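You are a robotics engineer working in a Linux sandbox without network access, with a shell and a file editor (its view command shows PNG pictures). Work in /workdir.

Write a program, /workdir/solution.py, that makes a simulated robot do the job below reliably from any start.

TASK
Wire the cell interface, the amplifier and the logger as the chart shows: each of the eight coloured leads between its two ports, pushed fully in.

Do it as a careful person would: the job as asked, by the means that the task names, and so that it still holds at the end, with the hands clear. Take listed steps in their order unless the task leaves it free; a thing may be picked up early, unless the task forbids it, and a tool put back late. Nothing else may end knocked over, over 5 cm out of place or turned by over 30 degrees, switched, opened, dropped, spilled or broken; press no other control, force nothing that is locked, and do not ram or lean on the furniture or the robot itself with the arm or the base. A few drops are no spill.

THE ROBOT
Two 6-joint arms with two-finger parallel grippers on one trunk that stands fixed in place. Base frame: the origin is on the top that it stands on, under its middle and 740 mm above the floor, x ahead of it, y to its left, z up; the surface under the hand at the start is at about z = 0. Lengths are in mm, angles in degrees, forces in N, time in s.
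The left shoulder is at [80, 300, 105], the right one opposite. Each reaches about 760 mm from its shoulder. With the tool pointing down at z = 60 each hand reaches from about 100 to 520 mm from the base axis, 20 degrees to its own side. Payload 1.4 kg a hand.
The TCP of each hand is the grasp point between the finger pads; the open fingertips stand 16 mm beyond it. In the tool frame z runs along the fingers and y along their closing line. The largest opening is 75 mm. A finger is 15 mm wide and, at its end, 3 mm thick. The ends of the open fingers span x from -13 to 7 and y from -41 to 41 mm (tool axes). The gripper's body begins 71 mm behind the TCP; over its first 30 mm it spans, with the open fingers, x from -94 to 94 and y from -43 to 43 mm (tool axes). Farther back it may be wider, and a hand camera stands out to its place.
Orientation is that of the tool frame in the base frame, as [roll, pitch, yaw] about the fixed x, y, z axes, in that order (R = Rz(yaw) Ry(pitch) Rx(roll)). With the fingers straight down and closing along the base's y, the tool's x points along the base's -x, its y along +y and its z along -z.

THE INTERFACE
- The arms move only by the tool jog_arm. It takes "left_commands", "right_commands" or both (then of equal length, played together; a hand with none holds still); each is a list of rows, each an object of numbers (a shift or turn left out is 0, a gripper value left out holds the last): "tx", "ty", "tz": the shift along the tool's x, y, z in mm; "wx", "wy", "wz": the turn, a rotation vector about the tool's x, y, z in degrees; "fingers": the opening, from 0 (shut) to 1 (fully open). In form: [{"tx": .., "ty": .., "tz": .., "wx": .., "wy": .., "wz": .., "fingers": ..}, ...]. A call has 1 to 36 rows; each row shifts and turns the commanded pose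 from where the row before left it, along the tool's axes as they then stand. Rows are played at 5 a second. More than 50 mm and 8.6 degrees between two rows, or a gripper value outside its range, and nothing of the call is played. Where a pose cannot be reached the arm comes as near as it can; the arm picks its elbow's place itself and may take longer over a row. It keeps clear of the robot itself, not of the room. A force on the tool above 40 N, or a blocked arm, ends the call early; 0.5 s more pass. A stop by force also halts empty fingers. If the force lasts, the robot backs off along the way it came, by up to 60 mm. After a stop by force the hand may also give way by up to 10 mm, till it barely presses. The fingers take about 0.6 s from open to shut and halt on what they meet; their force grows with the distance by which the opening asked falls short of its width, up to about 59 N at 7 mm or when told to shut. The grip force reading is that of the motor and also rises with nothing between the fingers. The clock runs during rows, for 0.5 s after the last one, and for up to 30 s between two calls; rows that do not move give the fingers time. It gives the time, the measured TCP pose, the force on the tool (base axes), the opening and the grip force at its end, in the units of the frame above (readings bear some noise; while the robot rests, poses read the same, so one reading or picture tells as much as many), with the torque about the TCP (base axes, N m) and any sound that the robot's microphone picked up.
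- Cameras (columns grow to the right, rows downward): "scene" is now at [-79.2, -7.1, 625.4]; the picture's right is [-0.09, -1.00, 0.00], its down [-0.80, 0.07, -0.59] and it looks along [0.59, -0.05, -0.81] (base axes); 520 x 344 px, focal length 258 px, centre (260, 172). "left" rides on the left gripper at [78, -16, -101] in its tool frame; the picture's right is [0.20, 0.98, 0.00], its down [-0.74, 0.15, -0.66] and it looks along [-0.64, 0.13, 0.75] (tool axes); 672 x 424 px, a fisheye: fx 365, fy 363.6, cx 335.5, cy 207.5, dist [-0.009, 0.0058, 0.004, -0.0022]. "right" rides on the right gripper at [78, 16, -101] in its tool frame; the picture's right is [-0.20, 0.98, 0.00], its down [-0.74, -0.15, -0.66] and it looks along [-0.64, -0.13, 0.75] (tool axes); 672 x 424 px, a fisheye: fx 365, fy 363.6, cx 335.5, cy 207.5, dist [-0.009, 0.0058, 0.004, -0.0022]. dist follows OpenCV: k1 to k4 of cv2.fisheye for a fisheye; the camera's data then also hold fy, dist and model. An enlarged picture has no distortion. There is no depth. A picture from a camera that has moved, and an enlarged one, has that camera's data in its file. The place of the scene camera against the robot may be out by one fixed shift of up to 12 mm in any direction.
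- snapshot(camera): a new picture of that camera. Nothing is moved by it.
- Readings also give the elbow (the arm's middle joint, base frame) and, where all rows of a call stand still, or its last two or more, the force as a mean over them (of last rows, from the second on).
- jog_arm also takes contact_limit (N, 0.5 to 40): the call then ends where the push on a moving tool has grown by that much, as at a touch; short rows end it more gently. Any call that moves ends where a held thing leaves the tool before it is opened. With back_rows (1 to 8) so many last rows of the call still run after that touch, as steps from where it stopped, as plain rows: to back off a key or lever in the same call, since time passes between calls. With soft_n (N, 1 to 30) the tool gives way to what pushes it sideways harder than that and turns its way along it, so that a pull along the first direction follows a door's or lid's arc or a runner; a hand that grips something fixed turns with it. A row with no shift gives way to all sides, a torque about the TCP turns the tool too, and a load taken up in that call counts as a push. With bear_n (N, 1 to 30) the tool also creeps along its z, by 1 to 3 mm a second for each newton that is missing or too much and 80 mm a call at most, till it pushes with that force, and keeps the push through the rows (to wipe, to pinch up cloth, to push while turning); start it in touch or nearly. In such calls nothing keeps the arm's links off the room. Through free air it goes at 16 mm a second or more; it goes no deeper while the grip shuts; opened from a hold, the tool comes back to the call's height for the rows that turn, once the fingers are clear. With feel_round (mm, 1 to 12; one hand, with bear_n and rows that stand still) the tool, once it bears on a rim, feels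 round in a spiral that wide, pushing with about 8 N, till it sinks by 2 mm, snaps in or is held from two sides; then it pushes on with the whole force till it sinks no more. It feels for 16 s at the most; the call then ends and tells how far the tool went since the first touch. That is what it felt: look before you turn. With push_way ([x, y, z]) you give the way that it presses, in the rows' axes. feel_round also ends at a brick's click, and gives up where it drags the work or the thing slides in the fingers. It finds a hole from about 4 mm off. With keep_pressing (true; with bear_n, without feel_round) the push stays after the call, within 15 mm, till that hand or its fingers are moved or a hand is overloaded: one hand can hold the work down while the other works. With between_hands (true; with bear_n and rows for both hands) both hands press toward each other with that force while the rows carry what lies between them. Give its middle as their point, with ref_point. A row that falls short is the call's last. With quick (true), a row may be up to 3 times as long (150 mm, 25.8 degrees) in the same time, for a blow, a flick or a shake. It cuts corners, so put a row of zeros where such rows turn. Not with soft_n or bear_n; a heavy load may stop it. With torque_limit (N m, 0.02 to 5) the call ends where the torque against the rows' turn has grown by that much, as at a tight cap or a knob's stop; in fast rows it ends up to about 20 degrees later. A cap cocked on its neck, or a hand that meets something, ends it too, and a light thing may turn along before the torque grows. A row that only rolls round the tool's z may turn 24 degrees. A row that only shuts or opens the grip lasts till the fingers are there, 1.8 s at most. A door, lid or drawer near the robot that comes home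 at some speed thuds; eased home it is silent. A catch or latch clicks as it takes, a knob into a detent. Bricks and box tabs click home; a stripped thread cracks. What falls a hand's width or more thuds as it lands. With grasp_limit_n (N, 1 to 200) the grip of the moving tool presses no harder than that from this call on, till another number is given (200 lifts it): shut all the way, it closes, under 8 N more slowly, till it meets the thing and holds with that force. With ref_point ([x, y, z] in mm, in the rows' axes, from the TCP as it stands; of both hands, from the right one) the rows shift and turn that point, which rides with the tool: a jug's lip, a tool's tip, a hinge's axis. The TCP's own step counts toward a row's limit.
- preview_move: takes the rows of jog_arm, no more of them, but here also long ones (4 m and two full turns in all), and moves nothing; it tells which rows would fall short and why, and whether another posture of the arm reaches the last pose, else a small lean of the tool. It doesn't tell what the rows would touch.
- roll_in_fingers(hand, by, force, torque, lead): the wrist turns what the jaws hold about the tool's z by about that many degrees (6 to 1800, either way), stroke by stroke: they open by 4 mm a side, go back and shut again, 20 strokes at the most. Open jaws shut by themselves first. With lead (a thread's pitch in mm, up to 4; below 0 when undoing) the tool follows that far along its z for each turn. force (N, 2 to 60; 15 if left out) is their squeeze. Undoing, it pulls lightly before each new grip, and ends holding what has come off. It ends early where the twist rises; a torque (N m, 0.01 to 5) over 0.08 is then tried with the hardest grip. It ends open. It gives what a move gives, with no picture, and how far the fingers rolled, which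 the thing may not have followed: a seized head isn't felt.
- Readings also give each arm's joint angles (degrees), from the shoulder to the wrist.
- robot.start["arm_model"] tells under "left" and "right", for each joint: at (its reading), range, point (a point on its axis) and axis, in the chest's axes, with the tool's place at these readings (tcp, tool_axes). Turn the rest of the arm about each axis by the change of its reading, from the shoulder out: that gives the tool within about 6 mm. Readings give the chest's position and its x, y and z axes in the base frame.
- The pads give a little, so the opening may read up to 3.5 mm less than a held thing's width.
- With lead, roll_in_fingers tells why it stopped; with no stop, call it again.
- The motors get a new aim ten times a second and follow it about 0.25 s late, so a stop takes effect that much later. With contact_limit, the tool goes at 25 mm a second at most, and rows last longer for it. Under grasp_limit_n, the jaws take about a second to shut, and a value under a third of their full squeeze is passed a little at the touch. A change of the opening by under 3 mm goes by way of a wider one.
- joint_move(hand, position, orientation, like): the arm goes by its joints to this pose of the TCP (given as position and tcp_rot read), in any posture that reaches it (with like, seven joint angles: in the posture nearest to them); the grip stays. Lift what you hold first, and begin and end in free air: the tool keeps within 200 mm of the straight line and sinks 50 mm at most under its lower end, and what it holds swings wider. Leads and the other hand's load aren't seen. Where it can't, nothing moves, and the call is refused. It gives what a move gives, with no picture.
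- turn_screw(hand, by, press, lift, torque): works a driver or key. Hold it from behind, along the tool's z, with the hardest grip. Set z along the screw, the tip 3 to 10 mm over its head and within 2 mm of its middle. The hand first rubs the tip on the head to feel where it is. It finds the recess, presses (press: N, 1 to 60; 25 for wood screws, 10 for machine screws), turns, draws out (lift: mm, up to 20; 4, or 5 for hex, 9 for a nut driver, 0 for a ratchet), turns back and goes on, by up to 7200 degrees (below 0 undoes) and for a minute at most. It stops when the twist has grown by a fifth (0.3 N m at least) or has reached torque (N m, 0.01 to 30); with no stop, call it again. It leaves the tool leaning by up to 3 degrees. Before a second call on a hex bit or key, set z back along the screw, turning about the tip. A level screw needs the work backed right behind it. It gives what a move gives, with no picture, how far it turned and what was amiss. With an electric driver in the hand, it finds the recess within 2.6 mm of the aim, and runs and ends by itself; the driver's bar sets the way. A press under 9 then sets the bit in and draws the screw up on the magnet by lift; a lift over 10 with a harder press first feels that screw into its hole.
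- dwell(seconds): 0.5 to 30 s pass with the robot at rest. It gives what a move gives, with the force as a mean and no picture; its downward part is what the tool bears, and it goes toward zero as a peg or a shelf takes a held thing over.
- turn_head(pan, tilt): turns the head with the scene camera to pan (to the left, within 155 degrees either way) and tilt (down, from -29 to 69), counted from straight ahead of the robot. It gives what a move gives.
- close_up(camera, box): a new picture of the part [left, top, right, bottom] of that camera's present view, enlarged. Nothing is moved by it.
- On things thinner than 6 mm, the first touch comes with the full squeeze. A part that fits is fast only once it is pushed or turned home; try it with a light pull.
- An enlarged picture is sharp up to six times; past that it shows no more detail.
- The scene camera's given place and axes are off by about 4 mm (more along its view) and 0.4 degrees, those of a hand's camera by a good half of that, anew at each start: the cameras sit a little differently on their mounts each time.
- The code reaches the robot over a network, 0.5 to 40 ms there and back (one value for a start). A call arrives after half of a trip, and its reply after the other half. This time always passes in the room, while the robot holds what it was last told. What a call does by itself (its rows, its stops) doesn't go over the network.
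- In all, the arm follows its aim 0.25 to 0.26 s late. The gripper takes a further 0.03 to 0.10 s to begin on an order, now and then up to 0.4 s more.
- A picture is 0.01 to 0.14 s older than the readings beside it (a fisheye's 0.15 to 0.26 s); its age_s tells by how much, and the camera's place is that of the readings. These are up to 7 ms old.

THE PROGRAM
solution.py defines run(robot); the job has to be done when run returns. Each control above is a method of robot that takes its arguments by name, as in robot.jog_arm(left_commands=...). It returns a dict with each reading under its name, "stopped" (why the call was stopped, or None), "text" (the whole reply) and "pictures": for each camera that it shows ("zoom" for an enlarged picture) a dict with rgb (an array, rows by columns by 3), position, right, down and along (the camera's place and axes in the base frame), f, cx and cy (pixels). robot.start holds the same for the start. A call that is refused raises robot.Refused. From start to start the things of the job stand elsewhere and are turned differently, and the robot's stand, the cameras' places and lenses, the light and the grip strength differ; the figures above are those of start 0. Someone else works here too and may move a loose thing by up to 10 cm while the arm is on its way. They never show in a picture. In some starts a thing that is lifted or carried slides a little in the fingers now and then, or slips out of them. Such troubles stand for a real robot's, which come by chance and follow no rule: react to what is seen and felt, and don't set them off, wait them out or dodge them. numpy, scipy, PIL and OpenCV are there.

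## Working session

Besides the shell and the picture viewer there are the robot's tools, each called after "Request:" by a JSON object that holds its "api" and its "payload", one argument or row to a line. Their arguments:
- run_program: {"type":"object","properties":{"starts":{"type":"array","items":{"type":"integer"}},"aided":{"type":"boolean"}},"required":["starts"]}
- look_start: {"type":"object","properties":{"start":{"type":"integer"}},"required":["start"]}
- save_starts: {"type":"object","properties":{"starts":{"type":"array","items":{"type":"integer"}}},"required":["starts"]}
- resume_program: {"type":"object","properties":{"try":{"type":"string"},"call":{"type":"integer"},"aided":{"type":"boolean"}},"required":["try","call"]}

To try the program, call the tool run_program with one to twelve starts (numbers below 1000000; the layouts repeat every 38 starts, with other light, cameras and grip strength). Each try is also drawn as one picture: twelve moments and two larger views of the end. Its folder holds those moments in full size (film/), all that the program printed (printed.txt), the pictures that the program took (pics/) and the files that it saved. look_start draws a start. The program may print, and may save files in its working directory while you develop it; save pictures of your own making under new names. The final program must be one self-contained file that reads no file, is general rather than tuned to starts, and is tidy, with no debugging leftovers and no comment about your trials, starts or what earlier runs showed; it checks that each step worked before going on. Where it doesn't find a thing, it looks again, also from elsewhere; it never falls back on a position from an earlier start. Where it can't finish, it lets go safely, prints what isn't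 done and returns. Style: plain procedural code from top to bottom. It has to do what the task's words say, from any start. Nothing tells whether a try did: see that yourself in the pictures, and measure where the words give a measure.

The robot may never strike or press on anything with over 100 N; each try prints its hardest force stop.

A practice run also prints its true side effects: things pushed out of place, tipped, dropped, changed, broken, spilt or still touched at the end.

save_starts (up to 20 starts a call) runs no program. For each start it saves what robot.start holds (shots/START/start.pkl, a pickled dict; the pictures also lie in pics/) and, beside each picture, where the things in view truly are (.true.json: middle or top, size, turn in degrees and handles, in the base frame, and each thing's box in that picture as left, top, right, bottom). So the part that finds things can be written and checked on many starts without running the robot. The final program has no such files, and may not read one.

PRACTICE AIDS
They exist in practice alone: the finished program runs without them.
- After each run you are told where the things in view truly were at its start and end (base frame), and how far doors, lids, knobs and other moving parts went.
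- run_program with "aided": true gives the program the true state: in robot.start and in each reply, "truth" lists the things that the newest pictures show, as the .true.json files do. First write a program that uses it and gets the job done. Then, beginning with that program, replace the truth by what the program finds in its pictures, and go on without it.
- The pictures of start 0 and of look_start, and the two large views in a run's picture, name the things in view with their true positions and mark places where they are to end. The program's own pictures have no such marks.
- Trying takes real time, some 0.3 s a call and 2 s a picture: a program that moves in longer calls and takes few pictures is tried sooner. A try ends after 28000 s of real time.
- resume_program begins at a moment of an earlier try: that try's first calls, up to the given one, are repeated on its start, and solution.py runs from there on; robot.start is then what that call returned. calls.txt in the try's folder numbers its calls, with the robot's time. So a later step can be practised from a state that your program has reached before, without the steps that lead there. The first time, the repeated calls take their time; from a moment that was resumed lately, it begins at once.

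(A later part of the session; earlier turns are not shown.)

Request:
{"api": "run_program", "payload": {
  "starts": [28,29,30,31,32,34,35,54,56,57,60,64]
}}

```text
start 28: the program ran to its end; ended at 991 s after 724 calls; force stops 0; side effects: none; picture: runs/041_start28/film.png
truly, at the start (base frame, mm): yellow lead middle [178.0, 241.0, 3.0]; yellow plug middle [202.0, 421.0, 7.0], turned -87.0 degrees; yellow plug middle [162.0, 59.0, 7.0], turned -116.0 degrees; purple lead middle [208.0, 128.0, 3.0]; purple plug middle [262.0, 302.0, 7.0], turned -100.0 degrees; purple plug middle [150.0, -45.0, 7.0], turned -130.0 degrees; white lead middle [283.0, 212.0, 3.0]; white plug middle [288.0, 395.0, 7.0], turned -71.0 degrees; white plug middle [276.0, 30.0, 7.0], turned -107.0 degrees; red lead middle [343.0, 259.0, 3.0]; red plug middle [341.0, 441.0, 7.0], turned -73.0 degrees; red plug middle [343.0, 76.0, 7.0], turned -110.0 degrees; green lead middle [219.0, -181.0, 3.0]; green plug middle [222.0, 2.0, 7.0], turned -70.0 degrees; green plug middle [214.0, -363.0, 7.0], turned -107.0 degrees; black lead middle [297.0, -304.0, 5.0]
truly, at the end (base frame, mm): yellow lead middle [314.0, 87.0, 33.0]; yellow plug middle [399.0, -33.0, 42.0], turned 93.0 degrees; yellow plug middle [382.0, 219.0, 42.0], turned -168.0 degrees; purple lead middle [312.0, 24.0, 27.0]; purple plug middle [398.0, -65.0, 42.0], turned -40.0 degrees; purple plug middle [395.0, 124.0, 42.0], turned -140.0 degrees; white lead middle [300.0, -179.0, 25.0]; white plug middle [399.0, -223.0, 42.0], turned 33.0 degrees; white plug middle [399.0, -129.0, 42.0], turned 124.0 degrees; red lead middle [319.0, 152.0, 24.0]; red plug middle [399.0, 31.0, 42.0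], turned -86.0 degrees; red plug middle [373.0, 283.0, 42.0], turned 103.0 degrees; green lead middle [313.0, 108.0, 24.0]; green plug middle [386.0, 188.0, 42.0], turned -82.0 degrees; green plug middle [398.0, -1.0, 42.0], turned 123.0 degrees; black lead middle [308.0, -210.0, 20.0]
all eight leads are fully in

start 29: the program ran to its end; ended at 1058 s after 777 calls; force stops 0; side effects: none; picture: runs/041_start29/film.png
truly, at the start (base frame, mm): yellow lead middle [150.0, 150.0, 3.0]; yellow plug middle [206.0, 324.0, 7.0], turned -94.0 degrees; yellow plug middle [93.0, -23.0, 7.0], turned -130.0 degrees; purple lead middle [384.0, 89.0, 3.0]; purple plug middle [386.0, 271.0, 7.0], turned -77.0 degrees; purple plug middle [381.0, -94.0, 7.0], turned -112.0 degrees; white lead middle [294.0, 172.0, 4.0]; white plug middle [293.0, 355.0, 7.0], turned -61.0 degrees; white plug middle [294.0, -10.0, 7.0], turned -168.0 degrees; red lead middle [331.0, 240.0, 3.0]; red plug middle [324.0, 423.0, 7.0], turned -74.0 degrees; red plug middle [332.0, 58.0, 7.0], turned -102.0 degrees; green lead middle [224.0, -182.0, 3.0]; green plug middle [251.0, 0.0, 7.0], turned -60.0 degrees; green plug middle [222.0, -364.0, 7.0], turned -115.0 degrees; black lead middle [260.0, -273.0, 3.0]
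truly, at the end (base frame, mm): yellow lead middle [322.0, 43.0, 40.0]; yellow plug middle [399.0, 171.0, 42.0], turned 98.0 degrees; yellow plug middle [399.0, -83.0, 42.0], turned -105.0 degrees; purple lead middle [332.0, -46.0, 44.0]; purple plug middle [397.0, -115.0, 42.0], turned -150.0 degrees; purple plug middle [399.0, 75.0, 42.0], turned -90.0 degrees; white lead middle [303.0, -221.0, 21.0]; white plug middle [391.0, -273.0, 41.0], turned -12.0 degrees; white plug middle [399.0, -179.0, 42.0], turned -137.0 degrees; red lead middle [323.0, 110.0, 29.0]; red plug middle [398.0, 235.0, 42.0], turned 91.0 degrees; red plug middle [399.0, -19.0, 42.0], turned -97.0 degrees; green lead middle [313.0, 46.0, 25.0]; green plug middle [399.0, -51.0, 42.0], turned 34.0 degrees; green plug middle [399.0, 139.0, 42.0], turned -133.0 degrees; black lead middle [302.0, -253.0, 21.0]
all eight leads are fully in

start 30: the program ran to its end; ended at 2365 s after 1774 calls; force stops 0; side effects: none; picture: runs/041_start30/film.png
truly, at the start (base frame, mm): yellow lead middle [99.0, 87.0, 3.0]; yellow plug middle [147.0, 263.0, 7.0], turned -91.0 degrees; yellow plug middle [50.0, -89.0, 7.0], turned -127.0 degrees; purple lead middle [194.0, 190.0, 3.0]; purple plug middle [202.0, 8.0, 7.0], turned -109.0 degrees; white lead middle [248.0, 199.0, 3.0]; white plug middle [237.0, 382.0, 7.0], turned -66.0 degrees; white plug middle [257.0, 17.0, 7.0], turned -102.0 degrees; red lead middle [297.0, 201.0, 3.0]; red plug middle [281.0, 382.0, 7.0], turned -68.0 degrees; red plug middle [311.0, 19.0, 7.0], turned -105.0 degrees; green lead middle [153.0, -370.0, 3.0]; green plug middle [144.0, -188.0, 7.0], turned -67.0 degrees; green plug middle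 [160.0, -552.0, 7.0], turned -103.0 degrees; black lead middle [201.0, -295.0, 3.0]; black plug middle [184.0, -113.0, 7.0], turned -64.0 degrees
truly, at the end (base frame, mm): yellow lead middle [273.0, -8.0, 38.0]; yellow plug middle [349.0, -133.0, 42.0], turned 87.0 degrees; yellow plug middle [348.0, 121.0, 42.0], turned -151.0 degrees; purple lead middle [260.0, -72.0, 29.0]; purple plug middle [348.0, -165.0, 42.0], turned 94.0 degrees; purple plug middle [349.0, 25.0, 42.0], turned -115.0 degrees; white lead middle [248.0, -346.0, 17.0]; white plug middle [348.0, -229.0, 42.0], turned 23.0 degrees; white plug middle [263.0, -516.0, 7.0], turned -120.0 degrees; red lead middle [279.0, 59.0, 21.0]; red plug middle [348.0, -69.0, 42.0], turned 53.0 degrees; red plug middle [349.0, 185.0, 42.0], turned 108.0 degrees; green lead middle [263.0, -2.0, 27.0]; green plug middle [349.0, -101.0, 42.0], turned 90.0 degrees; green plug middle [349.0, 89.0, 42.0], turned -135.0 degrees; black lead middle [243.0, -309.0, 20.0]
yellow lead: the right arm finds no free way
not done, or not seen to be fully in: white

start 31: the program ran to its end; ended at 1124 s after 791 calls; force stops 1, the hardest at 40 N; side effects: none; picture: runs/041_start31/film.png
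truly, at the start (base frame, mm): yellow lead middle [166.0, 291.0, 3.0]; yellow plug middle [192.0, 471.0, 7.0], turned -88.0 degrees; yellow plug middle [136.0, 113.0, 7.0], turned -115.0 degrees; purple lead middle [149.0, 195.0, 4.0]; purple plug middle [154.0, 13.0, 7.0], turned -115.0 degrees; white lead middle [348.0, 312.0, 3.0]; white plug middle [389.0, 490.0, 7.0], turned -82.0 degrees; white plug middle [306.0, 135.0, 7.0], turned -118.0 degrees; red lead middle [394.0, 339.0, 3.0]; red plug middle [435.0, 516.0, 7.0], turned -86.0 degrees; red plug middle [350.0, 161.0, 7.0], turned -123.0 degrees; green lead middle [201.0, -85.0, 7.0]; green plug middle [253.0, 89.0, 7.0], turned -105.0 degrees; green plug middle [146.0, -260.0, 7.0], turned -91.0 degrees; black lead middle [243.0, -162.0, 3.0]; black plug middle [240.0, 21.0, 7.0], turned -87.0 degrees
truly, at the end (base frame, mm): yellow lead middle [326.0, 146.0, 30.0]; yellow plug middle [399.0, 271.0, 42.0], turned 79.0 degrees; yellow plug middle [398.0, 17.0, 42.0], turned -104.0 degrees; purple lead middle [311.0, 78.0, 23.0]; purple plug middle [399.0, -15.0, 42.0], turned 29.0 degrees; purple plug middle [399.0, 175.0, 42.0], turned -133.0 degrees; white lead middle [300.0, -131.0, 26.0]; white plug middle [399.0, -173.0, 42.0], turned 82.0 degrees; white plug middle [399.0, -79.0, 42.0], turned -112.0 degrees; red lead middle [332.0, 208.0, 18.0]; red plug middle [399.0, 81.0, 42.0], turned 34.0 degrees; red plug middle [399.0, 335.0, 42.0], turned 149.0 degrees; green lead middle [319.0, 155.0, 24.0]; green plug middle [399.0, 49.0, 42.0], turned -84.0 degrees; green plug middle [399.0, 239.0, 42.0], turned 91.0 degrees; black lead middle [309.0, -156.0, 20.0]
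blue lead: the left arm was stopped: stopped in row 1 (left hand): the force on the tool passed its limit at 40 N (the readings are from after the stop); the commanded pose is now the measured one
all eight leads are fully in

start 32: the program ran to its end; ended at 1226 s after 879 calls; force stops 0; side effects: none; picture: runs/041_start32/film.png
truly, at the start (base frame, mm): yellow lead middle [223.0, 110.0, 3.0]; yellow plug middle [224.0, 293.0, 7.0], turned -76.0 degrees; yellow plug middle [221.0, -72.0, 7.0], turned -112.0 degrees; purple lead middle [263.0, 150.0, 3.0]; purple plug middle [262.0, 333.0, 7.0], turned -76.0 degrees; purple plug middle [262.0, -32.0, 7.0], turned -112.0 degrees; white lead middle [302.0, 177.0, 3.0]; white plug middle [297.0, 360.0, 7.0], turned -67.0 degrees; white plug middle [306.0, -5.0, 7.0], turned -104.0 degrees; red lead middle [386.0, 140.0, 3.0]; red plug middle [459.0, 305.0, 7.0], turned 5.0 degrees; red plug middle [373.0, -50.0, 7.0], turned 121.0 degrees; green lead middle [170.0, -335.0, 3.0]; green plug middle [165.0, -152.0, 7.0], turned -68.0 degrees; green plug middle [174.0, -517.0, 7.0], turned -104.0 degrees; black lead middle [243.0, -367.0, 3.0]
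truly, at the end (base frame, mm): yellow lead middle [308.0, -11.0, 25.0]; yellow plug middle [371.0, 120.0, 42.0], turned 77.0 degrees; yellow plug middle [399.0, -133.0, 42.0], turned 180.0 degrees; purple lead middle [314.0, -96.0, 23.0]; purple plug middle [380.0, 24.0, 42.0], turned 85.0 degrees; purple plug middle [398.0, -165.0, 42.0], turned -98.0 degrees; white lead middle [307.0, -278.0, 22.0]; white plug middle [399.0, -323.0, 42.0], turned 129.0 degrees; white plug middle [399.0, -229.0, 42.0], turned -115.0 degrees; red lead middle [301.0, 58.0, 32.0]; red plug middle [365.0, 184.0, 42.0], turned 80.0 degrees; red plug middle [399.0, -69.0, 42.0], turned -104.0 degrees; green lead middle [294.0, -15.0, 27.0]; green plug middle [374.0, 88.0, 42.0], turned 32.0 degrees; green plug middle [398.0, -101.0, 42.0], turned -138.0 degrees; black lead middle [308.0, -310.0, 20.0]
yellow lead: something is under the fingers
green lead: something is under the fingers
all eight leads are fully in

start 34: the program ran to its end; ended at 991 s after 729 calls; force stops 0; side effects: none; picture: runs/041_start34/film.png
truly, at the start (base frame, mm): yellow lead middle [202.0, 137.0, 3.0]; yellow plug middle [197.0, 320.0, 7.0], turned -75.0 degrees; yellow plug middle [205.0, -45.0, 7.0], turned -110.0 degrees; purple lead middle [163.0, 110.0, 3.0]; purple plug middle [163.0, 293.0, 7.0], turned -76.0 degrees; purple plug middle [161.0, -72.0, 7.0], turned -112.0 degrees; white lead middle [265.0, 164.0, 3.0]; white plug middle [252.0, 346.0, 7.0], turned -65.0 degrees; white plug middle [276.0, -18.0, 7.0], turned -102.0 degrees; red lead middle [363.0, 105.0, 3.0]; red plug middle [364.0, 287.0, 7.0], turned -73.0 degrees; red plug middle [361.0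, -78.0, 7.0], turned -110.0 degrees; green lead middle [161.0, -327.0, 3.0]; green plug middle [129.0, -147.0, 7.0], turned -59.0 degrees; green plug middle [192.0, -507.0, 7.0], turned -95.0 degrees; black lead middle [324.0, -287.0, 4.0]
truly, at the end (base frame, mm): yellow lead middle [323.0, -10.0, 23.0]; yellow plug middle [399.0, -133.0, 42.0], turned 75.0 degrees; yellow plug middle [390.0, 126.0, 42.0], turned -107.0 degrees; purple lead middle [313.0, -70.0, 23.0]; purple plug middle [398.0, -165.0, 42.0], turned 9.0 degrees; purple plug middle [398.0, 31.0, 42.0], turned -93.0 degrees; white lead middle [305.0, -277.0, 26.0]; white plug middle [398.0, -323.0, 42.0], turned 14.0 degrees; white plug middle [398.0, -229.0, 42.0], turned -120.0 degrees; red lead middle [323.0, 59.0, 18.0]; red plug middle [399.0, -69.0, 42.0], turned 89.0 degrees; red plug middle [385.0, 190.0, 42.0], turned 96.0 degrees; green lead middle [311.0, -8.0, 32.0]; green plug middle [398.0, -101.0, 42.0], turned 8.0 degrees; green plug middle [393.0, 94.0, 42.0], turned -79.0 degrees; black lead middle [298.0, -310.0, 21.0]
all eight leads are fully in

start 35: the program ran to its end; ended at 1253 s after 858 calls; force stops 1, the hardest at 43 N; side effects: none; picture: runs/041_start35/film.png
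truly, at the start (base frame, mm): yellow lead middle [160.0, 295.0, 3.0]; yellow plug middle [199.0, 473.0, 7.0], turned -88.0 degrees; yellow plug middle [120.0, 117.0, 7.0], turned -124.0 degrees; purple lead middle [256.0, 283.0, 3.0]; purple plug middle [252.0, 465.0, 7.0], turned -75.0 degrees; purple plug middle [258.0, 100.0, 7.0], turned -111.0 degrees; white lead middle [301.0, 260.0, 3.0]; white plug middle [305.0, 443.0, 7.0], turned -71.0 degrees; white plug middle [294.0, 78.0, 7.0], turned -107.0 degrees; red lead middle [348.0, 266.0, 3.0]; red plug middle [367.0, 448.0, 7.0], turned -79.0 degrees; red plug middle [328.0, 85.0, 7.0], turned -116.0 degrees; green lead middle [241.0, -265.0, 3.0]; green plug middle [223.0, -85.0, 7.0], turned -68.0 degrees; green plug middle [256.0, -446.0, 7.0], turned -101.0 degrees; black lead middle [234.0, -157.0, 5.0]
truly, at the end (base frame, mm): yellow lead middle [322.0, 148.0, 39.0]; yellow plug middle [384.0, 276.0, 42.0], turned 16.0 degrees; yellow plug middle [399.0, 17.0, 42.0], turned -54.0 degrees; purple lead middle [314.0, 66.0, 23.0]; purple plug middle [390.0, 180.0, 42.0], turned 74.0 degrees; purple plug middle [399.0, -15.0, 42.0], turned -93.0 degrees; white lead middle [290.0, -120.0, 19.0]; white plug middle [362.0, -172.0, 42.0], turned 35.0 degrees; white plug middle [398.0, -79.0, 42.0], turned -175.0 degrees; red lead middle [321.0, 207.0, 21.0]; red plug middle [399.0, 81.0, 42.0], turned 7.0 degrees; red plug middle [380.0, 339.0, 42.0], turned 124.0 degrees; green lead middle [313.0, 160.0, 24.0]; green plug middle [386.0, 244.0, 42.0], turned -47.0 degrees; green plug middle [398.0, 49.0, 42.0], turned 148.0 degrees; black lead middle [282.0, -140.0, 25.0]
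blue lead: the right arm was stopped: stopped in row 3 (right hand): the force on the tool passed its limit at 43 N (the readings are from after the stop); the commanded pose is now the measured one
orange lead: something is under the fingers
orange lead: the plug is not where it was
orange lead: the plug is not where it was
orange lead: the plug is not where it was
not done, or not seen to be fully in: orange

start 54: the program ran to its end; ended at 1193 s after 867 calls; force stops 0; side effects: none; picture: runs/041_start54/film.png
truly, at the start (base frame, mm): yellow lead middle [156.0, 191.0, 3.0]; yellow plug middle [213.0, 364.0, 7.0], turned -94.0 degrees; yellow plug middle [97.0, 18.0, 7.0], turned -130.0 degrees; purple lead middle [262.0, 275.0, 3.0]; purple plug middle [257.0, 457.0, 7.0], turned -74.0 degrees; purple plug middle [265.0, 93.0, 7.0], turned -110.0 degrees; white lead middle [378.0, 235.0, 3.0]; white plug middle [377.0, 417.0, 7.0], turned -69.0 degrees; white plug middle [377.0, 52.0, 7.0], turned -105.0 degrees; red lead middle [343.0, 229.0, 3.0]; red plug middle [347.0, 411.0, 7.0], turned -74.0 degrees; red plug middle [337.0, 46.0, 7.0], turned -111.0 degrees; green lead middle [165.0, -182.0, 3.0]; green plug middle [150.0, 0.0, 7.0], turned -65.0 degrees; black lead middle [255.0, -239.0, 3.0]; black plug middle [252.0, -57.0, 7.0], turned -68.0 degrees
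truly, at the end (base frame, mm): yellow lead middle [325.0, 99.0, 36.0]; yellow plug middle [386.0, 230.0, 42.0], turned 83.0 degrees; yellow plug middle [399.0, -33.0, 42.0], turned -113.0 degrees; purple lead middle [307.0, 31.0, 23.0]; purple plug middle [399.0, -65.0, 42.0], turned 89.0 degrees; purple plug middle [386.0, 134.0, 42.0], turned -117.0 degrees; white lead middle [306.0, -176.0, 26.0]; white plug middle [399.0, -223.0, 42.0], turned -4.0 degrees; white plug middle [399.0, -129.0, 42.0], turned -114.0 degrees; red lead middle [316.0, 165.0, 29.0]; red plug middle [386.0, 293.0, 42.0], turned -61.0 degrees; red plug middle [398.0, 31.0, 42.0], turned 138.0 degrees; green lead middle [306.0, 88.0, 31.0]; green plug middle [398.0, -1.0, 42.0], turned 37.0 degrees; green plug middle [386.0, 198.0, 42.0], turned -86.0 degrees; black lead middle [298.0, -211.0, 21.0]
all eight leads are fully in

start 56: the program ran to its end; ended at 1080 s after 764 calls; force stops 0; side effects: none; picture: runs/041_start56/film.png
truly, at the start (base frame, mm): yellow lead middle [137.0, 27.0, 3.0]; yellow plug middle [153.0, 209.0, 7.0], turned -81.0 degrees; yellow plug middle [120.0, -154.0, 7.0], turned -117.0 degrees; purple lead middle [251.0, 93.0, 3.0]; purple plug middle [253.0, 276.0, 7.0], turned -77.0 degrees; purple plug middle [248.0, -89.0, 7.0], turned -112.0 degrees; white lead middle [192.0, 4.0, 3.0]; white plug middle [191.0, 187.0, 7.0], turned -69.0 degrees; white plug middle [191.0, -178.0, 7.0], turned -105.0 degrees; red lead middle [374.0, 84.0, 3.0]; red plug middle [426.0, 259.0, 7.0], turned -62.0 degrees; red plug middle [368.0, -102.0, 7.0], turned -141.0 degrees; green lead middle [233.0, -405.0, 3.0]; green plug middle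 [231.0, -222.0, 7.0], turned -68.0 degrees; green plug middle [232.0, -587.0, 7.0], turned -105.0 degrees; black lead middle [336.0, -474.0, 3.0]
truly, at the end (base frame, mm): yellow lead middle [236.0, -256.0, 13.0]; yellow plug middle [397.0, -183.0, 42.0], turned 30.0 degrees; purple lead middle [300.0, -121.0, 21.0]; purple plug middle [399.0, -215.0, 42.0], turned 86.0 degrees; purple plug middle [377.0, -21.0, 42.0], turned -146.0 degrees; white lead middle [297.0, -327.0, 22.0]; white plug middle [399.0, -279.0, 42.0], turned 44.0 degrees; white plug middle [399.0, -373.0, 42.0], turned 160.0 degrees; red lead middle [301.0, 7.0, 41.0]; red plug middle [365.0, 139.0, 42.0], turned 131.0 degrees; red plug middle [399.0, -119.0, 42.0], turned 90.0 degrees; green lead middle [294.0, -61.0, 30.0]; green plug middle [372.0, 43.0, 42.0], turned 75.0 degrees; green plug middle [398.0, -151.0, 42.0], turned 168.0 degrees; black lead middle [304.0, -361.0, 21.0]; black plug middle [399.0, -405.0, 42.0], turned 23.0 degrees
purple lead: the plug is not where it was
purple lead: the plug is not where it was
purple lead: there is no room for the hand
yellow lead: the plug is not where it was
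not done, or not seen to be fully in: yellow

start 57: the program ran to its end; ended at 1000 s after 738 calls; force stops 0; side effects: none; picture: runs/041_start57/film.png
truly, at the start (base frame, mm): yellow lead middle [147.0, 151.0, 3.0]; yellow plug middle [196.0, 327.0, 7.0], turned -90.0 degrees; yellow plug middle [96.0, -24.0, 7.0], turned -127.0 degrees; purple lead middle [207.0, 211.0, 3.0]; purple plug middle [255.0, 387.0, 7.0], turned -91.0 degrees; purple plug middle [157.0, 35.0, 7.0], turned -127.0 degrees; white lead middle [306.0, 243.0, 3.0]; white plug middle [309.0, 425.0, 7.0], turned -70.0 degrees; white plug middle [302.0, 61.0, 7.0], turned -107.0 degrees; red lead middle [363.0, 91.0, 3.0]; red plug middle [341.0, 272.0, 7.0], turned -66.0 degrees; red plug middle [383.0, -91.0, 7.0], turned -103.0 degrees; green lead middle [148.0, -245.0, 3.0]; green plug middle [155.0, -62.0, 7.0], turned -71.0 degrees; black lead middle [194.0, -211.0, 3.0]; black plug middle [204.0, -29.0, 7.0], turned -72.0 degrees
truly, at the end (base frame, mm): yellow lead middle [324.0, 40.0, 30.0]; yellow plug middle [399.0, -83.0, 42.0], turned 57.0 degrees; yellow plug middle [399.0, 171.0, 42.0], turned -106.0 degrees; purple lead middle [313.0, -22.0, 23.0]; purple plug middle [399.0, -115.0, 42.0], turned 80.0 degrees; purple plug middle [399.0, 75.0, 42.0], turned -104.0 degrees; white lead middle [308.0, -227.0, 19.0]; white plug middle [399.0, -273.0, 42.0], turned 14.0 degrees; white plug middle [399.0, -179.0, 42.0], turned -113.0 degrees; red lead middle [349.0, 107.0, 23.0]; red plug middle [399.0, 235.0, 42.0], turned 83.0 degrees; red plug middle [399.0, -19.0, 42.0], turned 90.0 degrees; green lead middle [307.0, 41.0, 30.0];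 green plug middle [399.0, 139.0, 42.0], turned 149.0 degrees; green plug middle [398.0, -51.0, 42.0], turned 177.0 degrees; black lead middle [298.0, -260.0, 22.0]
all eight leads are fully in

start 60: the program ran to its end; ended at 1092 s after 804 calls; force stops 0; side effects: none; picture: runs/041_start60/film.png
truly, at the start (base frame, mm): yellow lead middle [118.0, 51.0, 3.0]; yellow plug middle [126.0, 233.0, 7.0], turned -78.0 degrees; yellow plug middle [109.0, -131.0, 7.0], turned -114.0 degrees; purple lead middle [211.0, 84.0, 3.0]; purple plug middle [163.0, 261.0, 7.0], turned -61.0 degrees; purple plug middle [257.0, -92.0, 7.0], turned -97.0 degrees; white lead middle [312.0, 120.0, 3.0]; white plug middle [309.0, 302.0, 7.0], turned -68.0 degrees; white plug middle [314.0, -63.0, 7.0], turned -104.0 degrees; red lead middle [385.0, 118.0, 3.0]; red plug middle [437.0, 293.0, 7.0], turned -83.0 degrees; red plug middle [351.0, -61.0, 7.0], turned -129.0 degrees; green lead middle [177.0, -380.0, 3.0]; green plug middle [215.0, -201.0, 7.0], turned -81.0 degrees; green plug middle [137.0, -557.0, 7.0], turned -118.0 degrees; black lead middle [248.0, -363.0, 3.0]
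truly, at the end (base frame, mm): yellow lead middle [316.0, -60.0, 36.0]; yellow plug middle [399.0, -183.0, 42.0], turned 93.0 degrees; yellow plug middle [383.0, 72.0, 42.0], turned -156.0 degrees; purple lead middle [308.0, -124.0, 23.0]; purple plug middle [399.0, -215.0, 42.0], turned 75.0 degrees; purple plug middle [390.0, -24.0, 42.0], turned -100.0 degrees; white lead middle [305.0, -323.0, 23.0]; white plug middle [398.0, -370.0, 42.0], turned 21.0 degrees; white plug middle [398.0, -279.0, 42.0], turned 179.0 degrees; red lead middle [310.0, 5.0, 26.0]; red plug middle [378.0, 136.0, 42.0], turned -66.0 degrees; red plug middle [399.0, -119.0, 42.0], turned -112.0 degrees; green lead middle [301.0, -61.0, 23.0]; green plug middle [385.0, 40.0, 42.0], turned 15.0 degrees; green plug middle [399.0, -151.0, 42.0], turned -175.0 degrees; black lead middle [299.0, -355.0, 21.0]
white lead: the panel is hidden
white lead: the plug is not in its port
all eight leads are fully in

start 64: the program ran to its end; ended at 1364 s after 893 calls; force stops 0; side effects: none; picture: runs/041_start64/film.png
truly, at the start (base frame, mm): yellow lead middle [117.0, -29.0, 3.0]; yellow plug middle [93.0, 152.0, 7.0], turned -68.0 degrees; yellow plug middle [140.0, -210.0, 7.0], turned -104.0 degrees; purple lead middle [216.0, 112.0, 3.0]; purple plug middle [194.0, 293.0, 7.0], turned -69.0 degrees; purple plug middle [238.0, -69.0, 7.0], turned -105.0 degrees; white lead middle [304.0, 141.0, 3.0]; white plug middle [310.0, 324.0, 7.0], turned -71.0 degrees; white plug middle [296.0, -41.0, 7.0], turned -107.0 degrees; red lead middle [396.0, 124.0, 3.0]; red plug middle [437.0, 302.0, 7.0], turned -86.0 degrees; red plug middle [353.0, -54.0, 7.0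], turned -123.0 degrees; green lead middle [169.0, -289.0, 3.0]; green plug middle [166.0, -106.0, 7.0], turned -68.0 degrees; green plug middle [170.0, -471.0, 7.0], turned -105.0 degrees; black lead middle [226.0, -303.0, 5.0]
truly, at the end (base frame, mm): yellow lead middle [321.0, -56.0, 30.0]; yellow plug middle [399.0, 71.0, 42.0], turned 139.0 degrees; yellow plug middle [399.0, -183.0, 42.0], turned -96.0 degrees; purple lead middle [320.0, -138.0, 25.0]; purple plug middle [399.0, -25.0, 42.0], turned 80.0 degrees; purple plug middle [399.0, -215.0, 42.0], turned -94.0 degrees; white lead middle [300.0, -323.0, 21.0]; white plug middle [385.0, -379.0, 42.0], turned 9.0 degrees; white plug middle [398.0, -278.0, 42.0], turned -144.0 degrees; red lead middle [329.0, 8.0, 21.0]; red plug middle [399.0, -118.0, 42.0], turned 27.0 degrees; red plug middle [399.0, 135.0, 42.0], turned -175.0 degrees; green lead middle [251.0, 122.0, 13.0]; green plug middle [160.0, 275.0, 7.0], turned 47.0 degrees; green plug middle [399.0, 39.0, 42.0], turned 161.0 degrees; black lead middle [299.0, -354.0, 20.0]
yellow lead: the pin does not find the hole
green lead: the plug is not where it was
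green lead: the plug is not where it was
not done, or not seen to be fully in: green
```

```bash
cd /workdir && cat parts/p4_motion.py; sed -n 128,160p parts/p3_belief.py
```

```text
# ---------------------------------------------------------------- moving

def hand_balls(hand, opening, grip):
    """Balls (x, y, z, radius) that fill the hand and the plug that it holds, in the tool's frame."""
    finger = [(5, 14, 2), (-4, 14, 2), (4, 2, 3), (-15, 2, 3), (3, -12, 4), (-12, -12, 4), (-27, -12, 4),
              (-1, -34, 8), (-22, -34, 8), (-44, -34, 8), (-5, -56, 12), (-30, -56, 12), (-56, -56, 12), (-82, -62, 12)]
    balls = [(x, side * (opening / 2 + r), z, r) for x, z, r in finger for side in (1, -1)]
    balls += points_of(np.linspace(-88, 1, 5), np.linspace(-37, 37, 4), [-77, -95], [7]).tolist()
    balls += [(-44, 0, -125, 38), (-44, 0, -165, 42), (15, 0, -118, 10), (45, -8 * SIDE[hand], -112, 10),
              (78, -16 * SIDE[hand], -101, 18)]
    if grip is not None:
        balls += [(*apply(grip, [x, 0, 0]), r) for x, r in ((-15, 6), (-4, 9), (6, 9), (19, 3), (TIP - 2, 2))]
    return np.array(balls)


def obstacles(job):
    """All that an arm must keep off, as blocks: inverse poses, middles and half sizes.

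    The last four are the parked left and right arm, and their bases.
    """
    blocks = [(port_pose(job.belief, (box, 0)), box_span(box)) for box in range(3)]
    blocks += [(port_pose(job.belief, port), [[-48, -8, -12], [0, 8, 8]]) for port in job.seated]
    behind = port_pose(job.belief, (AMPLIFIER, 0))[0, 3] + BOX_DEPTH
    spans = [[[behind, -2000, 0], [2000, 2000, 2000]], [[-2000, -2000, 0], [2000, job.wall + 10, 2000]],
             [[-40, -40, 0], [40, 40, 2000]], [[-140, -90, 540], [40, 90, 2000]]]
    spans += [[[10, 300 * side - 105, 0], [105, 300 * side + 105, 45]] for side in SIDE.values()]
    spans += [[[-130, 300 * side - 90, 420], [200, 300 * side + 90, 800]] for side in SIDE.values()]
    spans += [[[5, 300 * side - 54, 0], [122, 300 * side + 54, 149]] for side in SIDE.values()]
    blocks += [(np.eye(4), span) for span in spans]
    spans = np.array([span for _, span in blocks], float)
    return np.array([inverse(T) for T, _ in blocks]), spans.mean(1), (spans[:, 1] - spans[:, 0]) / 2


def room(blocks, hand, q, balls):
    """The least distance of the arm from the blocks or of its hand from the upper arm, and the hand's least height."""
    points, T = links(hand, q)
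    upper = np.linspace(points[0], points[1], 5)[1:]
    centres = np.r_[upper, np.linspace(points[1], points[2], 6)[1:], points[3:], apply(T, balls[:, :3])]
    radii = np.r_[40, 40, 40, 50, np.full(6, 48), balls[:, 3]]
    local = np.einsum('bij,nj->bni', blocks[0][:, :3, :3], centres) + blocks[0][:, None, :3, 3]
    beyond = abs(local - blocks[1][:, None]) - blocks[2][:, None]
    distances = np.linalg.norm(np.maximum(beyond, 0), axis=2) + np.minimum(beyond.max(2), 0) - radii
    distances[-2:, :len(upper)] = distances[-4 if hand == 'left' else -3] = np.inf
    own = np.linalg.norm(centres[-len(balls):, None] - np.r_[points[:1], upper], axis=2) - balls[:, 3:] - 55
    return min(distances.min(), own.min()), (centres[:, 2] - radii).min()


def workable(hand, q, spare=0):
    """Whether the joints are in range, the elbow is bent and the wrist is well off the axis of the base."""
    out = (links(hand, q)[0][3] - links(hand, q)[0][0]) @ turn(z=q[0])[:, 0] + 20
    return q[2] > 24 and out > 45 and np.all((q > JOINT_LOW + spare) & (q < JOINT_HIGH - spare))


def reach_joints(job, hand, T):
    """The joint angles for a true pose; None if the arm cannot work there."""
    q = joints_for(hand, T)
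    return q if q[2] > 24 and workable(hand, q - joint_errors(job.belief, hand, q)) else None


def fits(job, blocks, hand, poses, balls, margin=3.0):
    for T in poses:
        q = reach_joints(job, hand, T)
        if q is None or room(blocks, hand, q, balls)[0] < margin:
            return False
    return True


def row_count(A, B, pace):
    step = to_vector(inverse(A) @ B)
    return max(np.linalg.norm(step[:3]) / pace, np.linalg.norm(step[3:]) / 7.5)


def trailing(job, hand):
    return np.linalg.norm(read_pose(job.reply, hand)[:3, 3] - job.aim[hand][:3, 3])


def settle(job, hand, aim):
    """Commands a pose close by, exactly and whatever was commanded before."""
    angles = Rotation.from_matrix(aim[:3, :3]).as_euler('xyz', degrees=True)
    try:
        job.reply = job.robot.joint_move(hand=hand, position=aim[:3, 3].tolist(), orientation=angles.tolist(),
                                         like=list(job.reply[hand + '_joint angles']))
    except job.robot.Refused as refusal:
        job.aim[hand] = read_pose(job.reply, hand)
        raise Trouble(f'the {hand} arm cannot get there: {refusal}')
    job.aim[hand] = read_pose(job.reply, hand) if job.reply['stopped'] else aim
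    if job.reply['stopped'] or trailing(job, hand) > 10:
        raise Trouble(f'the {hand} arm is held back')


def play(job, hand, aims, pace=45, opening=None, rest=1, free=True, **options):
    """Commands the poses one after the other, along straight lines of at most pace mm a row.

    free: nothing holds the tool, so that it has to arrive.
    """
    poses = [job.aim[hand]]
    for aim in aims:
        last = poses[-1]
        count, step = int(row_count(last, aim, pace)) + 1, to_vector(inverse(last) @ aim)
        poses += [last @ from_vector(step * k / count) for k in range(1, count + 1)]
    poses += poses[-1:] * rest
    rows = [dict(zip(('tx', 'ty', 'tz', 'wx', 'wy', 'wz'), to_vector(inverse(A) @ B).tolist()))
            for A, B in zip(poses, poses[1:])]
    if opening is not None:
        rows[0]['fingers'] = opening / FULL_OPENING
    for first in range(0, len(rows), 36):
        job.reply = job.robot.jog_arm(**{hand + '_commands': rows[first:first + 36]}, **options)
        job.snapped |= 'snap' in str(job.reply.get('heard'))
        job.aim[hand] = read_pose(job.reply, hand) if job.reply['stopped'] else poses[:first + 37][-1]
        if job.reply['stopped'] and options:
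            return
        if job.reply['stopped']:
            raise Trouble(f"the {hand} arm was stopped: {job.reply['stopped']}")
        if 'out of reach' in job.reply['text'] and trailing(job, hand) > 25:
            settle(job, hand, read_pose(job.reply, hand))
            raise Trouble(f'the {hand} arm fell short')
        if free and trailing(job, hand) > 6:
            settle(job, hand, job.aim[hand])


def move(job, hand, goals, pace=10, **options):
    """A short move along straight lines through true poses."""
    play(job, hand, [reading_for(job.belief, hand, T) for T in goals], pace, **options)
    return where(job, hand)


def move_exactly(job, hand, T):
    settle(job, hand, reading_for(job.belief, hand, T))
    job.reply = job.robot.dwell(seconds=0.7)   # the pictures lag behind the readings


def set_fingers(job, hand, opening):
    play(job, hand, [], opening=opening, rest=3, free=False)
    return job.reply[hand + '_gripper_width']


def sweep(hand, stops, pace):
    """Joint angles from stop to stop, one set a row."""
    path = []
    for a, b in zip(stops, stops[1:]):
        probes = [forward(hand, q) for q in np.linspace(a, b, 6)]
        count = int(5.2 * max(row_count(A, B, pace) for A, B in zip(probes, probes[1:]))) + 1
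        path += list(np.linspace(a, b, count + 1)[1:])
    return path


def detours(job, hand, start, goal):
    """Lists of stops between two postures, the plainest first."""
    yield []
    for lift in (30, 70, 120):
        raised = [reach_joints(job, hand, shifted(forward(hand, q), [-0.5 * lift, 0, lift])) for q in (start, goal)]
        raised = [q for q in raised if q is not None]
        yield from [[q] for q in raised] + [raised]
    chance = np.random.default_rng(0)
    for spread in np.linspace(0.1, 1, 200):
        yield [start + (goal - start) * share + spread * (chance.uniform(0, 0.5) * (PARKED - start)
                                                          + chance.normal(0, 20, 6)) for share in (0.2, 0.8)]


def route(job, hand, start, goal, balls, pace, allowed=None):
    """Joint angles, one set a row, that lead clear of all things; None if there is no such way."""
    blocks = obstacles(job)
    least = np.min([(12, 60)] + [np.array(room(blocks, hand, q, balls)) - 1.5 for q in (start, goal)], axis=0)
    for stops in detours(job, hand, start, goal):
        if all(workable(hand, q, 4) for q in stops):
            path = sweep(hand, [start, *stops, goal], pace)
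            if all(np.all(room(blocks, hand, q, balls) >= least) and (allowed is None or allowed(forward(hand, q)))
                   for q in path):
                return path
    return None


def travel(job, hand, goals, opening=None, anchor=None):
    """Takes the tool through true poses, clear of all things; a held plug stays within its lead of the anchor."""
    grip, poses = job.grip[hand], [where(job, hand), *goals]
    balls = hand_balls(hand, max(job.reply[hand + '_gripper_width'], opening or 0), grip)
    stops = [joints_for(hand, T) for T in poses]

    def stretch(T):
        return 0 if anchor is None else np.linalg.norm(apply(T @ grip, BEND) - anchor)

    most, path = max(SPAN, *map(stretch, poses)) + 10, []
    for start, goal in zip(stops, stops[1:]):
        part = route(job, hand, start, goal, balls, 42 if grip is None else 26, lambda T: stretch(T) <= most)
        if part is None:
            raise Trouble(f'the {hand} arm finds no free way')
        path += part
    play(job, hand, [reading_for(job.belief, hand, forward(hand, q)) for q in path], 48, opening)


def park(job, hand):
    travel(job, hand, [forward(hand, PARKED)])
        score = np.hstack([edge_scores(view, field, T, outline, strip.reshape(-1, 3)).reshape(strip.shape[:2])
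                           for strip in np.array_split(spots, 24, axis=1)])
        discs[heading] = cv2.GaussianBlur(cv2.dilate(score, np.ones((3, 3))), (0, 0), 0.8)
    light = sum(sample(logarithm(view, 1.5).mean(2), pixels(view, spots + [0, y, 0])) for y in (-7, 7)) / 2

    def at_port(image, heading, place):
        way = turn(z=heading)[1::-1, 1] * PITCH / step
        return cv2.warpAffine(image, np.c_[np.eye(2), place * way], image.shape[::-1])

    boxes = {}
    for box in (AMPLIFIER, INTERFACE, LOGGER):
        allowed, best = 1, 0.7
        if box != AMPLIFIER:
            beside = apply(inverse(boxes[AMPLIFIER]), spots)
            gap = beside[..., 1] - 5 * PITCH if box == INTERFACE else -beside[..., 1] - 7 * PITCH
            allowed = (gap > 35) & (gap < 160) & (abs(beside[..., 0]) < 120)
        for heading in range(-36, 37):
            score = np.mean([at_port(discs[round(heading / 15) * 15], heading, k) for k in range(PORTS[box])], 0)
            if box == AMPLIFIER:   # its last two discs are white and black
                score += 0.15 * np.clip(at_port(light, heading, 6) - at_port(light, heading, 7), 0, 1)
            score *= allowed
            if score.max() > best:
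                best, boxes[box] = score.max(), level_pose(spots.reshape(-1, 3)[score.argmax()], heading)
        if box not in boxes:
            return None
    return boxes


def follow_box(job, view, box):
    """Corrects the belief if a box has shifted; tells whether the box was found."""
    expected, outline = port_pose(job.belief, (box, 0)), disc_outline(range(PORTS[box]), 20)
    plugs = silhouettes(view, [apply(seat_pose(job, port), points_of([-24, 16], [-8, 8], [-8, 8]))
                               for port in job.seated])
```

```bash
cd /workdir && cat parts/p5_handling.py
```

```text
# ---------------------------------------------------------------- handling a plug

def dip_of(plug):
    """How far a plug's pin points downward."""
    return -np.degrees(np.arcsin(plug[2, 0]))


def grasp_pose(plug, twist, lean, gap=3.2):
    """The tool on a plug, turned against it by twist, with the fingertips gap above the plug's underside."""
    heading = heading_of(plug) + twist
    T = tool_pose(plug[:3, 3], heading, lean - np.clip(dip_of(plug) * np.cos(np.radians(twist)), -3, 25))
    corner = turn(z=heading) @ [0.2 * (lean - LEAN) - 1, 0, gap - HALF]
    return shifted(T, corner - T[:3, :3] @ [7, 0, 16])


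def grip_after(plug, twist, T):
    """The pose of a plug in the tool's frame, once the fingers at T have shut on it and squared it."""
    return inverse(T) @ pose(turn(z=heading_of(plug) + wrapped(twist, 90)) @ turn(y=dip_of(plug)), plug[:3, 3])


def opening_for(twist):
    return 25 + 0.3 * abs(wrapped(twist, 90))


def hover(T):
    """The tool straight above T, high enough to pass over the leads that hang from the ports."""
    return shifted(T, [0, 0, max(0, 84 - T[2, 3])])


def at_depth(port, depth, rise=0.0):
    """The pose of a plug whose tip is so deep in the port with this pose."""
    return port @ pose(place=[depth - TIP, 0, rise])


def staged(port):
    return at_depth(port, -18, 12)


USUAL_GRIP = inverse(grasp_pose(np.eye(4), 0, LEAN))


def holds_plug(job, hand):
    return 11.3 < job.reply[hand + '_gripper_width'] < 14.6


def check_hold(job, hand):
    if not holds_plug(job, hand):
        raise Trouble('the plug slipped out')


def can_grasp(job, blocks, hand, plug, twist, lean, margin=4.0):
    T = grasp_pose(plug, twist, lean)
    return fits(job, blocks, hand, [T, hover(T)], hand_balls(hand, opening_for(twist), None), margin)


def look_down(job, hand, point, heading, distance, opening, half=90):
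    """Takes a picture of a point with the hand's camera, steeply from above and behind."""
    ahead = np.array([78, 0, -101]) + distance * np.array([-0.36, 0, 0.93])
    blocks, balls = obstacles(job), hand_balls(hand, opening, None)
    for swing, farther, lean in points_of([0, 15, -15, 35, -35, 70, -70], [0, 25], [18, 30, 42, 5]):
        T = tool_pose(point + [0, 0, farther], heading + swing, lean) @ pose(place=-ahead)
        if fits(job, blocks, hand, [T], balls, 8):
            travel(job, hand, [T], opening)
            return hand_view(job, hand, apply(inverse(where(job, hand)), point), half)
    raise Trouble('the hand cannot get there to look')


def grasp(job, hand, plug, twist, lean, gap):
    """Comes down on a plug at this pose and shuts the fingers on it; twists more or less if room is short."""
    blocks = obstacles(job)
    twists = [twist + off for off in (0, 7, -7, 14, -14, 24, -24) if abs(wrapped(twist + off, 90)) < 30]
    twist = next((twist for twist in twists if can_grasp(job, blocks, hand, plug, twist, lean, 1.5)), None)
    if twist is None:
        raise Trouble('there is no room for the hand')
    T = grasp_pose(plug, twist, lean, gap)
    travel(job, hand, [hover(T)], opening_for(twist))
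    move(job, hand, [shifted(T, [0, 0, 22])], 16, rest=0)
    move_exactly(job, hand, shifted(T, [0, 0, 13]))
    for _ in range(2):
        if move(job, hand, [T], 5, free=False, contact_limit=18)[2, 3] < T[2, 3] + 2.2:
            break
    if where(job, hand)[2, 3] > T[2, 3] + 4.5:
        raise Trouble('something is under the fingers')
    T = where(job, hand)
    width = set_fingers(job, hand, 0)
    if not holds_plug(job, hand):
        raise Trouble(f'the fingers shut on {width} mm')
    job.grip[hand] = grip_after(plug, twist, T)


def pick(job, hand, plug, twist, lean, gap):
    picture = look_down(job, hand, plug.pose[:3, 3], heading_of(plug.pose) + twist, 170, opening_for(twist))
    grasp(job, hand, sight_lying_plug(job, picture, plug), twist, lean, gap)


def arc_over(pivot, start, end, radius):
    """Points from above start to above end, at a radius from the pivot."""
    points = np.linspace(start, end, int(np.linalg.norm((end - start)[:2]) / 80) + 2)
    heights = pivot[2] + np.sqrt(np.maximum(radius ** 2 - np.square(points - pivot)[:, :2].sum(1), 0))
    return np.c_[points[:, :2], np.maximum(heights, 90)]


def holding_pose(job, blocks, hand, point, heading):
    """A pose in which the hand holds the bend of its lead at a point, turned toward a heading; None if there is none."""
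    grip, outward = job.grip[hand], outward_of(hand, point)
    for farther, share, lean in points_of([0, 40, 80], [1, 0.5, 0], [LEAN, 55, 68, 81, 100]):
        T = tool_pose((0, 0, 0), outward + share * np.clip(heading - outward, -45, 45), lean)
        T = shifted(T, point + farther * turn(z=outward)[:, 0] - apply(T @ grip, BEND))
        if workable(hand, joints_for(hand, T), 7) and fits(job, blocks, hand, [T], hand_balls(hand, 14, grip), 20):
            return T
    return None


def bring(job, hand, goal, pivot, landing=None):
    """Carries the held plug to above the pose goal, so high that its lead does not sweep the table.

    pivot: the lead's other end. With a landing, that end is lifted out from among the other leads too, and is
    laid down on top of them at that pose.
    """
    move(job, hand, [hover(where(job, hand))], 14, rest=0)
    check_hold(job, hand)
    grip, blocks = job.grip[hand], obstacles(job)
    ends = where(job, hand), hover(goal @ inverse(grip))
    here, there = (apply(T @ grip, BEND) for T in ends)
    first, last = (np.degrees(np.arctan2(-T[0, 1], T[1, 1])) for T in ends)
    if landing is None:
        points = arc_over(pivot, here, there, SPAN - 30) if np.linalg.norm(there - here) > 60 else []
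        headings = np.linspace(first, last, len(points))
    else:
        touch = apply(landing, [60, 0, -HALF])   # the plug tips over and is drawn back from where it touches down
        flight = np.r_[arc_over(pivot, here, pivot, SPAN + 10), arc_over(pivot, pivot, touch, 0) + [0, 0, SPAN + 50]]
        points = np.r_[flight, arc_over(touch, touch, there, SPAN + 73)]
        away = np.degrees(np.arctan2(*(there - touch)[1::-1]))   # a lead that is bent much would swing the plug round
        headings = np.interp(range(len(points)), [0, len(flight) - 1], [first, np.clip(away, last - 35, last + 35)])
    poses = [holding_pose(job, blocks, hand, point, heading) for point, heading in zip(points, headings)]
    travel(job, hand, [T for T in poses if T is not None] + [ends[1]], anchor=pivot if landing is None else None)
    check_hold(job, hand)


def lay_down(job, hand, spot):
    """Lowers the held plug onto the table at the pose spot."""
    T = shifted(spot, [0, 0, 2.5]) @ inverse(job.grip[hand])
    move(job, hand, [shifted(T, [0, 0, 16])], 14, rest=0, free=False)
    move(job, hand, [T], 5, free=False, contact_limit=18)
    set_fingers(job, hand, 28)
    job.grip[hand] = None


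def carry(job, hand, plugs, pace):
    """Takes the held plug along straight lines through these poses."""
    move(job, hand, [plug @ inverse(job.grip[hand]) for plug in plugs], pace)


def sight_both(job, hand, port, last, reach):
    """Looks at the held plug and its port, last seen at last: the port's pose, and the pin's tip in its frame."""
    check_hold(job, hand)
    picture = hand_view(job, hand, USUAL_GRIP[:3, 3], 120)
    job.grip[hand] = sight_held_plug(job, picture, job.grip[hand])
    plug = picture['tool'] @ job.grip[hand]
    expected = pose(port_pose(job.belief, port)[:3, :3], last[:3, 3])
    try:
        seen = sight_port(job, picture, port, expected, reach, [plug])[0]
    except Trouble:
        seen = sight_port(job, picture, port, expected, 14, [plug], 0.6)[0]
    tip = apply(inverse(seen) @ plug, [TIP, 0, 0])
    job.engaged = tip[0] > -0.5
    return seen, tip


def press(job, hand, seen, depth, force, pace=6):
    """Takes the pin to a depth, with the soft joints wound up to give this force.

    A hard push slants downward, which keeps the box from sliding.
    """
    grip = job.grip[hand]
    q = joints_for(hand, reading_for(job.belief, hand, at_depth(seen, depth) @ inverse(grip)))
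    push = seen[:3, :3] @ [force, 0, -0.8 * max(force - 3, 0)]
    torques = jacobian(hand, q, apply(grip, [TIP - 5, 0, 0])).T @ push
    play(job, hand, [forward(hand, q + np.degrees(torques / STIFFNESS))], pace, free=False)


def pull_out(job, hand, port, seen):
    """Draws the pin straight back; tells whether it came clear of the port."""
    press(job, hand, seen, -10, -2, 4)
    return sight_both(job, hand, port, seen, 6)[1][0] < -2


def line_up(job, hand, port, seen):
    """Sets the pin right before the hole; returns the port's pose as seen from there."""
    for tolerance in (1.2, 1.6, 2.2, 3.5):
        move_exactly(job, hand, at_depth(seen, -4) @ inverse(job.grip[hand]))
        seen, tip = sight_both(job, hand, port, seen, 5)
        if np.hypot(*tip[1:]) < tolerance:
            return seen
    raise Trouble('the pin cannot be lined up')


def enter(job, hand, port):
    """Puts the pin of the held plug into the hole; returns the port's pose as seen from there."""
    seen, tip = sight_both(job, hand, port, port_pose(job.belief, port), 9)
    if not fits(job, obstacles(job), hand, [at_depth(seen, FULL_DEPTH) @ inverse(job.grip[hand])],
                hand_balls(hand, 14, None), -2.0):
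        raise Trouble('the plug sits badly in the fingers')
    for attempt in range(5):
        if job.snapped or tip[0] > 2.5 and np.hypot(*tip[1:]) < 3 or attempt and not pull_out(job, hand, port, seen):
            return seen @ pose(place=[0, tip[1], tip[2]])
        if attempt == 4:
            raise Trouble('the pin does not find the hole')
        seen = line_up(job, hand, port, seen)
        job.engaged = True
        if attempt % 2:
            way = (inverse(where(job, hand)) @ seen)[:3, 0]
            play(job, hand, [], rest=2, free=False, bear_n=8, feel_round=4, push_way=way.tolist())
            settle(job, hand, read_pose(job.reply, hand))
        else:
            press(job, hand, seen, 8, 3, 4)
        seen, tip = sight_both(job, hand, port, seen, 6)


def push_home(job, hand, port, seen):
    """Pushes the plug on, no harder than it takes, and eases off again; tells whether it went home."""
    for force in (7, 10, 13, 16, 19, 22):
        press(job, hand, seen, 11, force)
        if job.snapped or apply(inverse(seen) @ where(job, hand) @ job.grip[hand], [TIP, 0, 0])[0] > FULL_DEPTH + 6:
            break
    if job.snapped:
        press(job, hand, seen, FULL_DEPTH, force)
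    press(job, hand, seen, FULL_DEPTH if job.snapped else 11, 0, 12)
    return job.snapped or sight_both(job, hand, port, seen, 6)[1][0] > HOME_DEPTH


def shake_off(job, hand, port):
    """Dips the pin and draws it back, so that a lead that has got onto it drops off."""
    near = staged(port_pose(job.belief, port))
    ways = [[near, near @ pose(turn(y=dip), [-back, 0, 25]), near @ pose(place=[-back, 0, 45]),
             near @ pose(place=[0, 0, 45]), near] for dip, back in ((35, 40), (20, 25), (0, 10))]
    for way in ways:
        if fits(job, obstacles(job), hand, [T @ inverse(job.grip[hand]) for T in way], hand_balls(hand, 14, None), 0):
            return carry(job, hand, way, 12)


def back_away(job, hand, port):
    set_fingers(job, hand, 24)
    job.grip[hand] = None
    move(job, hand, [shifted(where(job, hand), port_pose(job.belief, port)[:3, :3] @ [-14, 0, 36])], 12, rest=0)


def inspect(job, hand, port):
    """Looks at a port from above: the pose of the plug in it, and how deep it sits; None and 0 if it is empty."""
    expected, best = port_pose(job.belief, port), (0.3, None, 0)
    for swing in (0, 25 * SIDE[hand], -25 * SIDE[hand]):
        picture = look_down(job, hand, seat_pose(job, port)[:3, 3], heading_of(expected) + swing, 200, 30)
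        seen, information, share = sight_port(job, picture, port, expected, 12, [seat_pose(job, port)])
        if share > 0.7:
            job.lessons.append((picture, port, seen, information))
        poses = [at_depth(seen, FULL_DEPTH) @ pose(turn(x=roll)) for roll in steps(42, 7)]
        shifts = points_of(np.arange(-11, 2, 0.5), steps(0.5, 0.5), [0]) @ seen[:3, :3].T
        score, T = fit_plug(job, picture, None, poses, shifts, (2, 0.3, 0.15, 4, 1.5, 1.5))
        depth = apply(inverse(seen) @ T, [TIP, 0, 0])[0]
        if score > 0.3 and depth > HOME_DEPTH:
            return T, depth
        best = max(best, (score, T, depth), key=lambda find: find[0])
    return best[1:]


def seat(job, hand, colour, port):
    """Plugs in the plug that is held before its port, and lets go of it.

    One whose pin may be in the port is never carried off, since it would drag the box along.
    """
    try:
        for _ in range(3):
            job.snapped = False
            seen = enter(job, hand, port)
            doubt_box(job, port[0])   # the push may shift it
            if push_home(job, hand, port, seen) or not pull_out(job, hand, port, seen):
                break
            shake_off(job, hand, port)
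        else:
            raise Trouble('the plug does not go in')
    except Trouble as trouble:
        if not job.engaged:
            raise
        print(f'{colour} lead: {trouble}')
    job.seated[port], job.engaged = colour, False
    back_away(job, hand, port)


def make_sure(job, hand, port):
    """Looks whether a plug is fully in, and takes hold of it and pushes again if it is not."""
    job.checked.discard(port)
    for _ in range(3):
        plug, depth = inspect(job, hand, port)
        if depth > HOME_DEPTH:
            return job.checked.add(port)
        colour = job.seated.pop(port)
        if plug is None:
            raise Trouble('the plug is not in its port')
        try:
            grasp(job, hand, plug, 0, LEAN, 3.2)
        finally:
            if job.grip[hand] is None:
                job.seated[port] = colour
        job.engaged = True
        seat(job, hand, colour, port)
    raise Trouble('the plug does not stay fully in')
```

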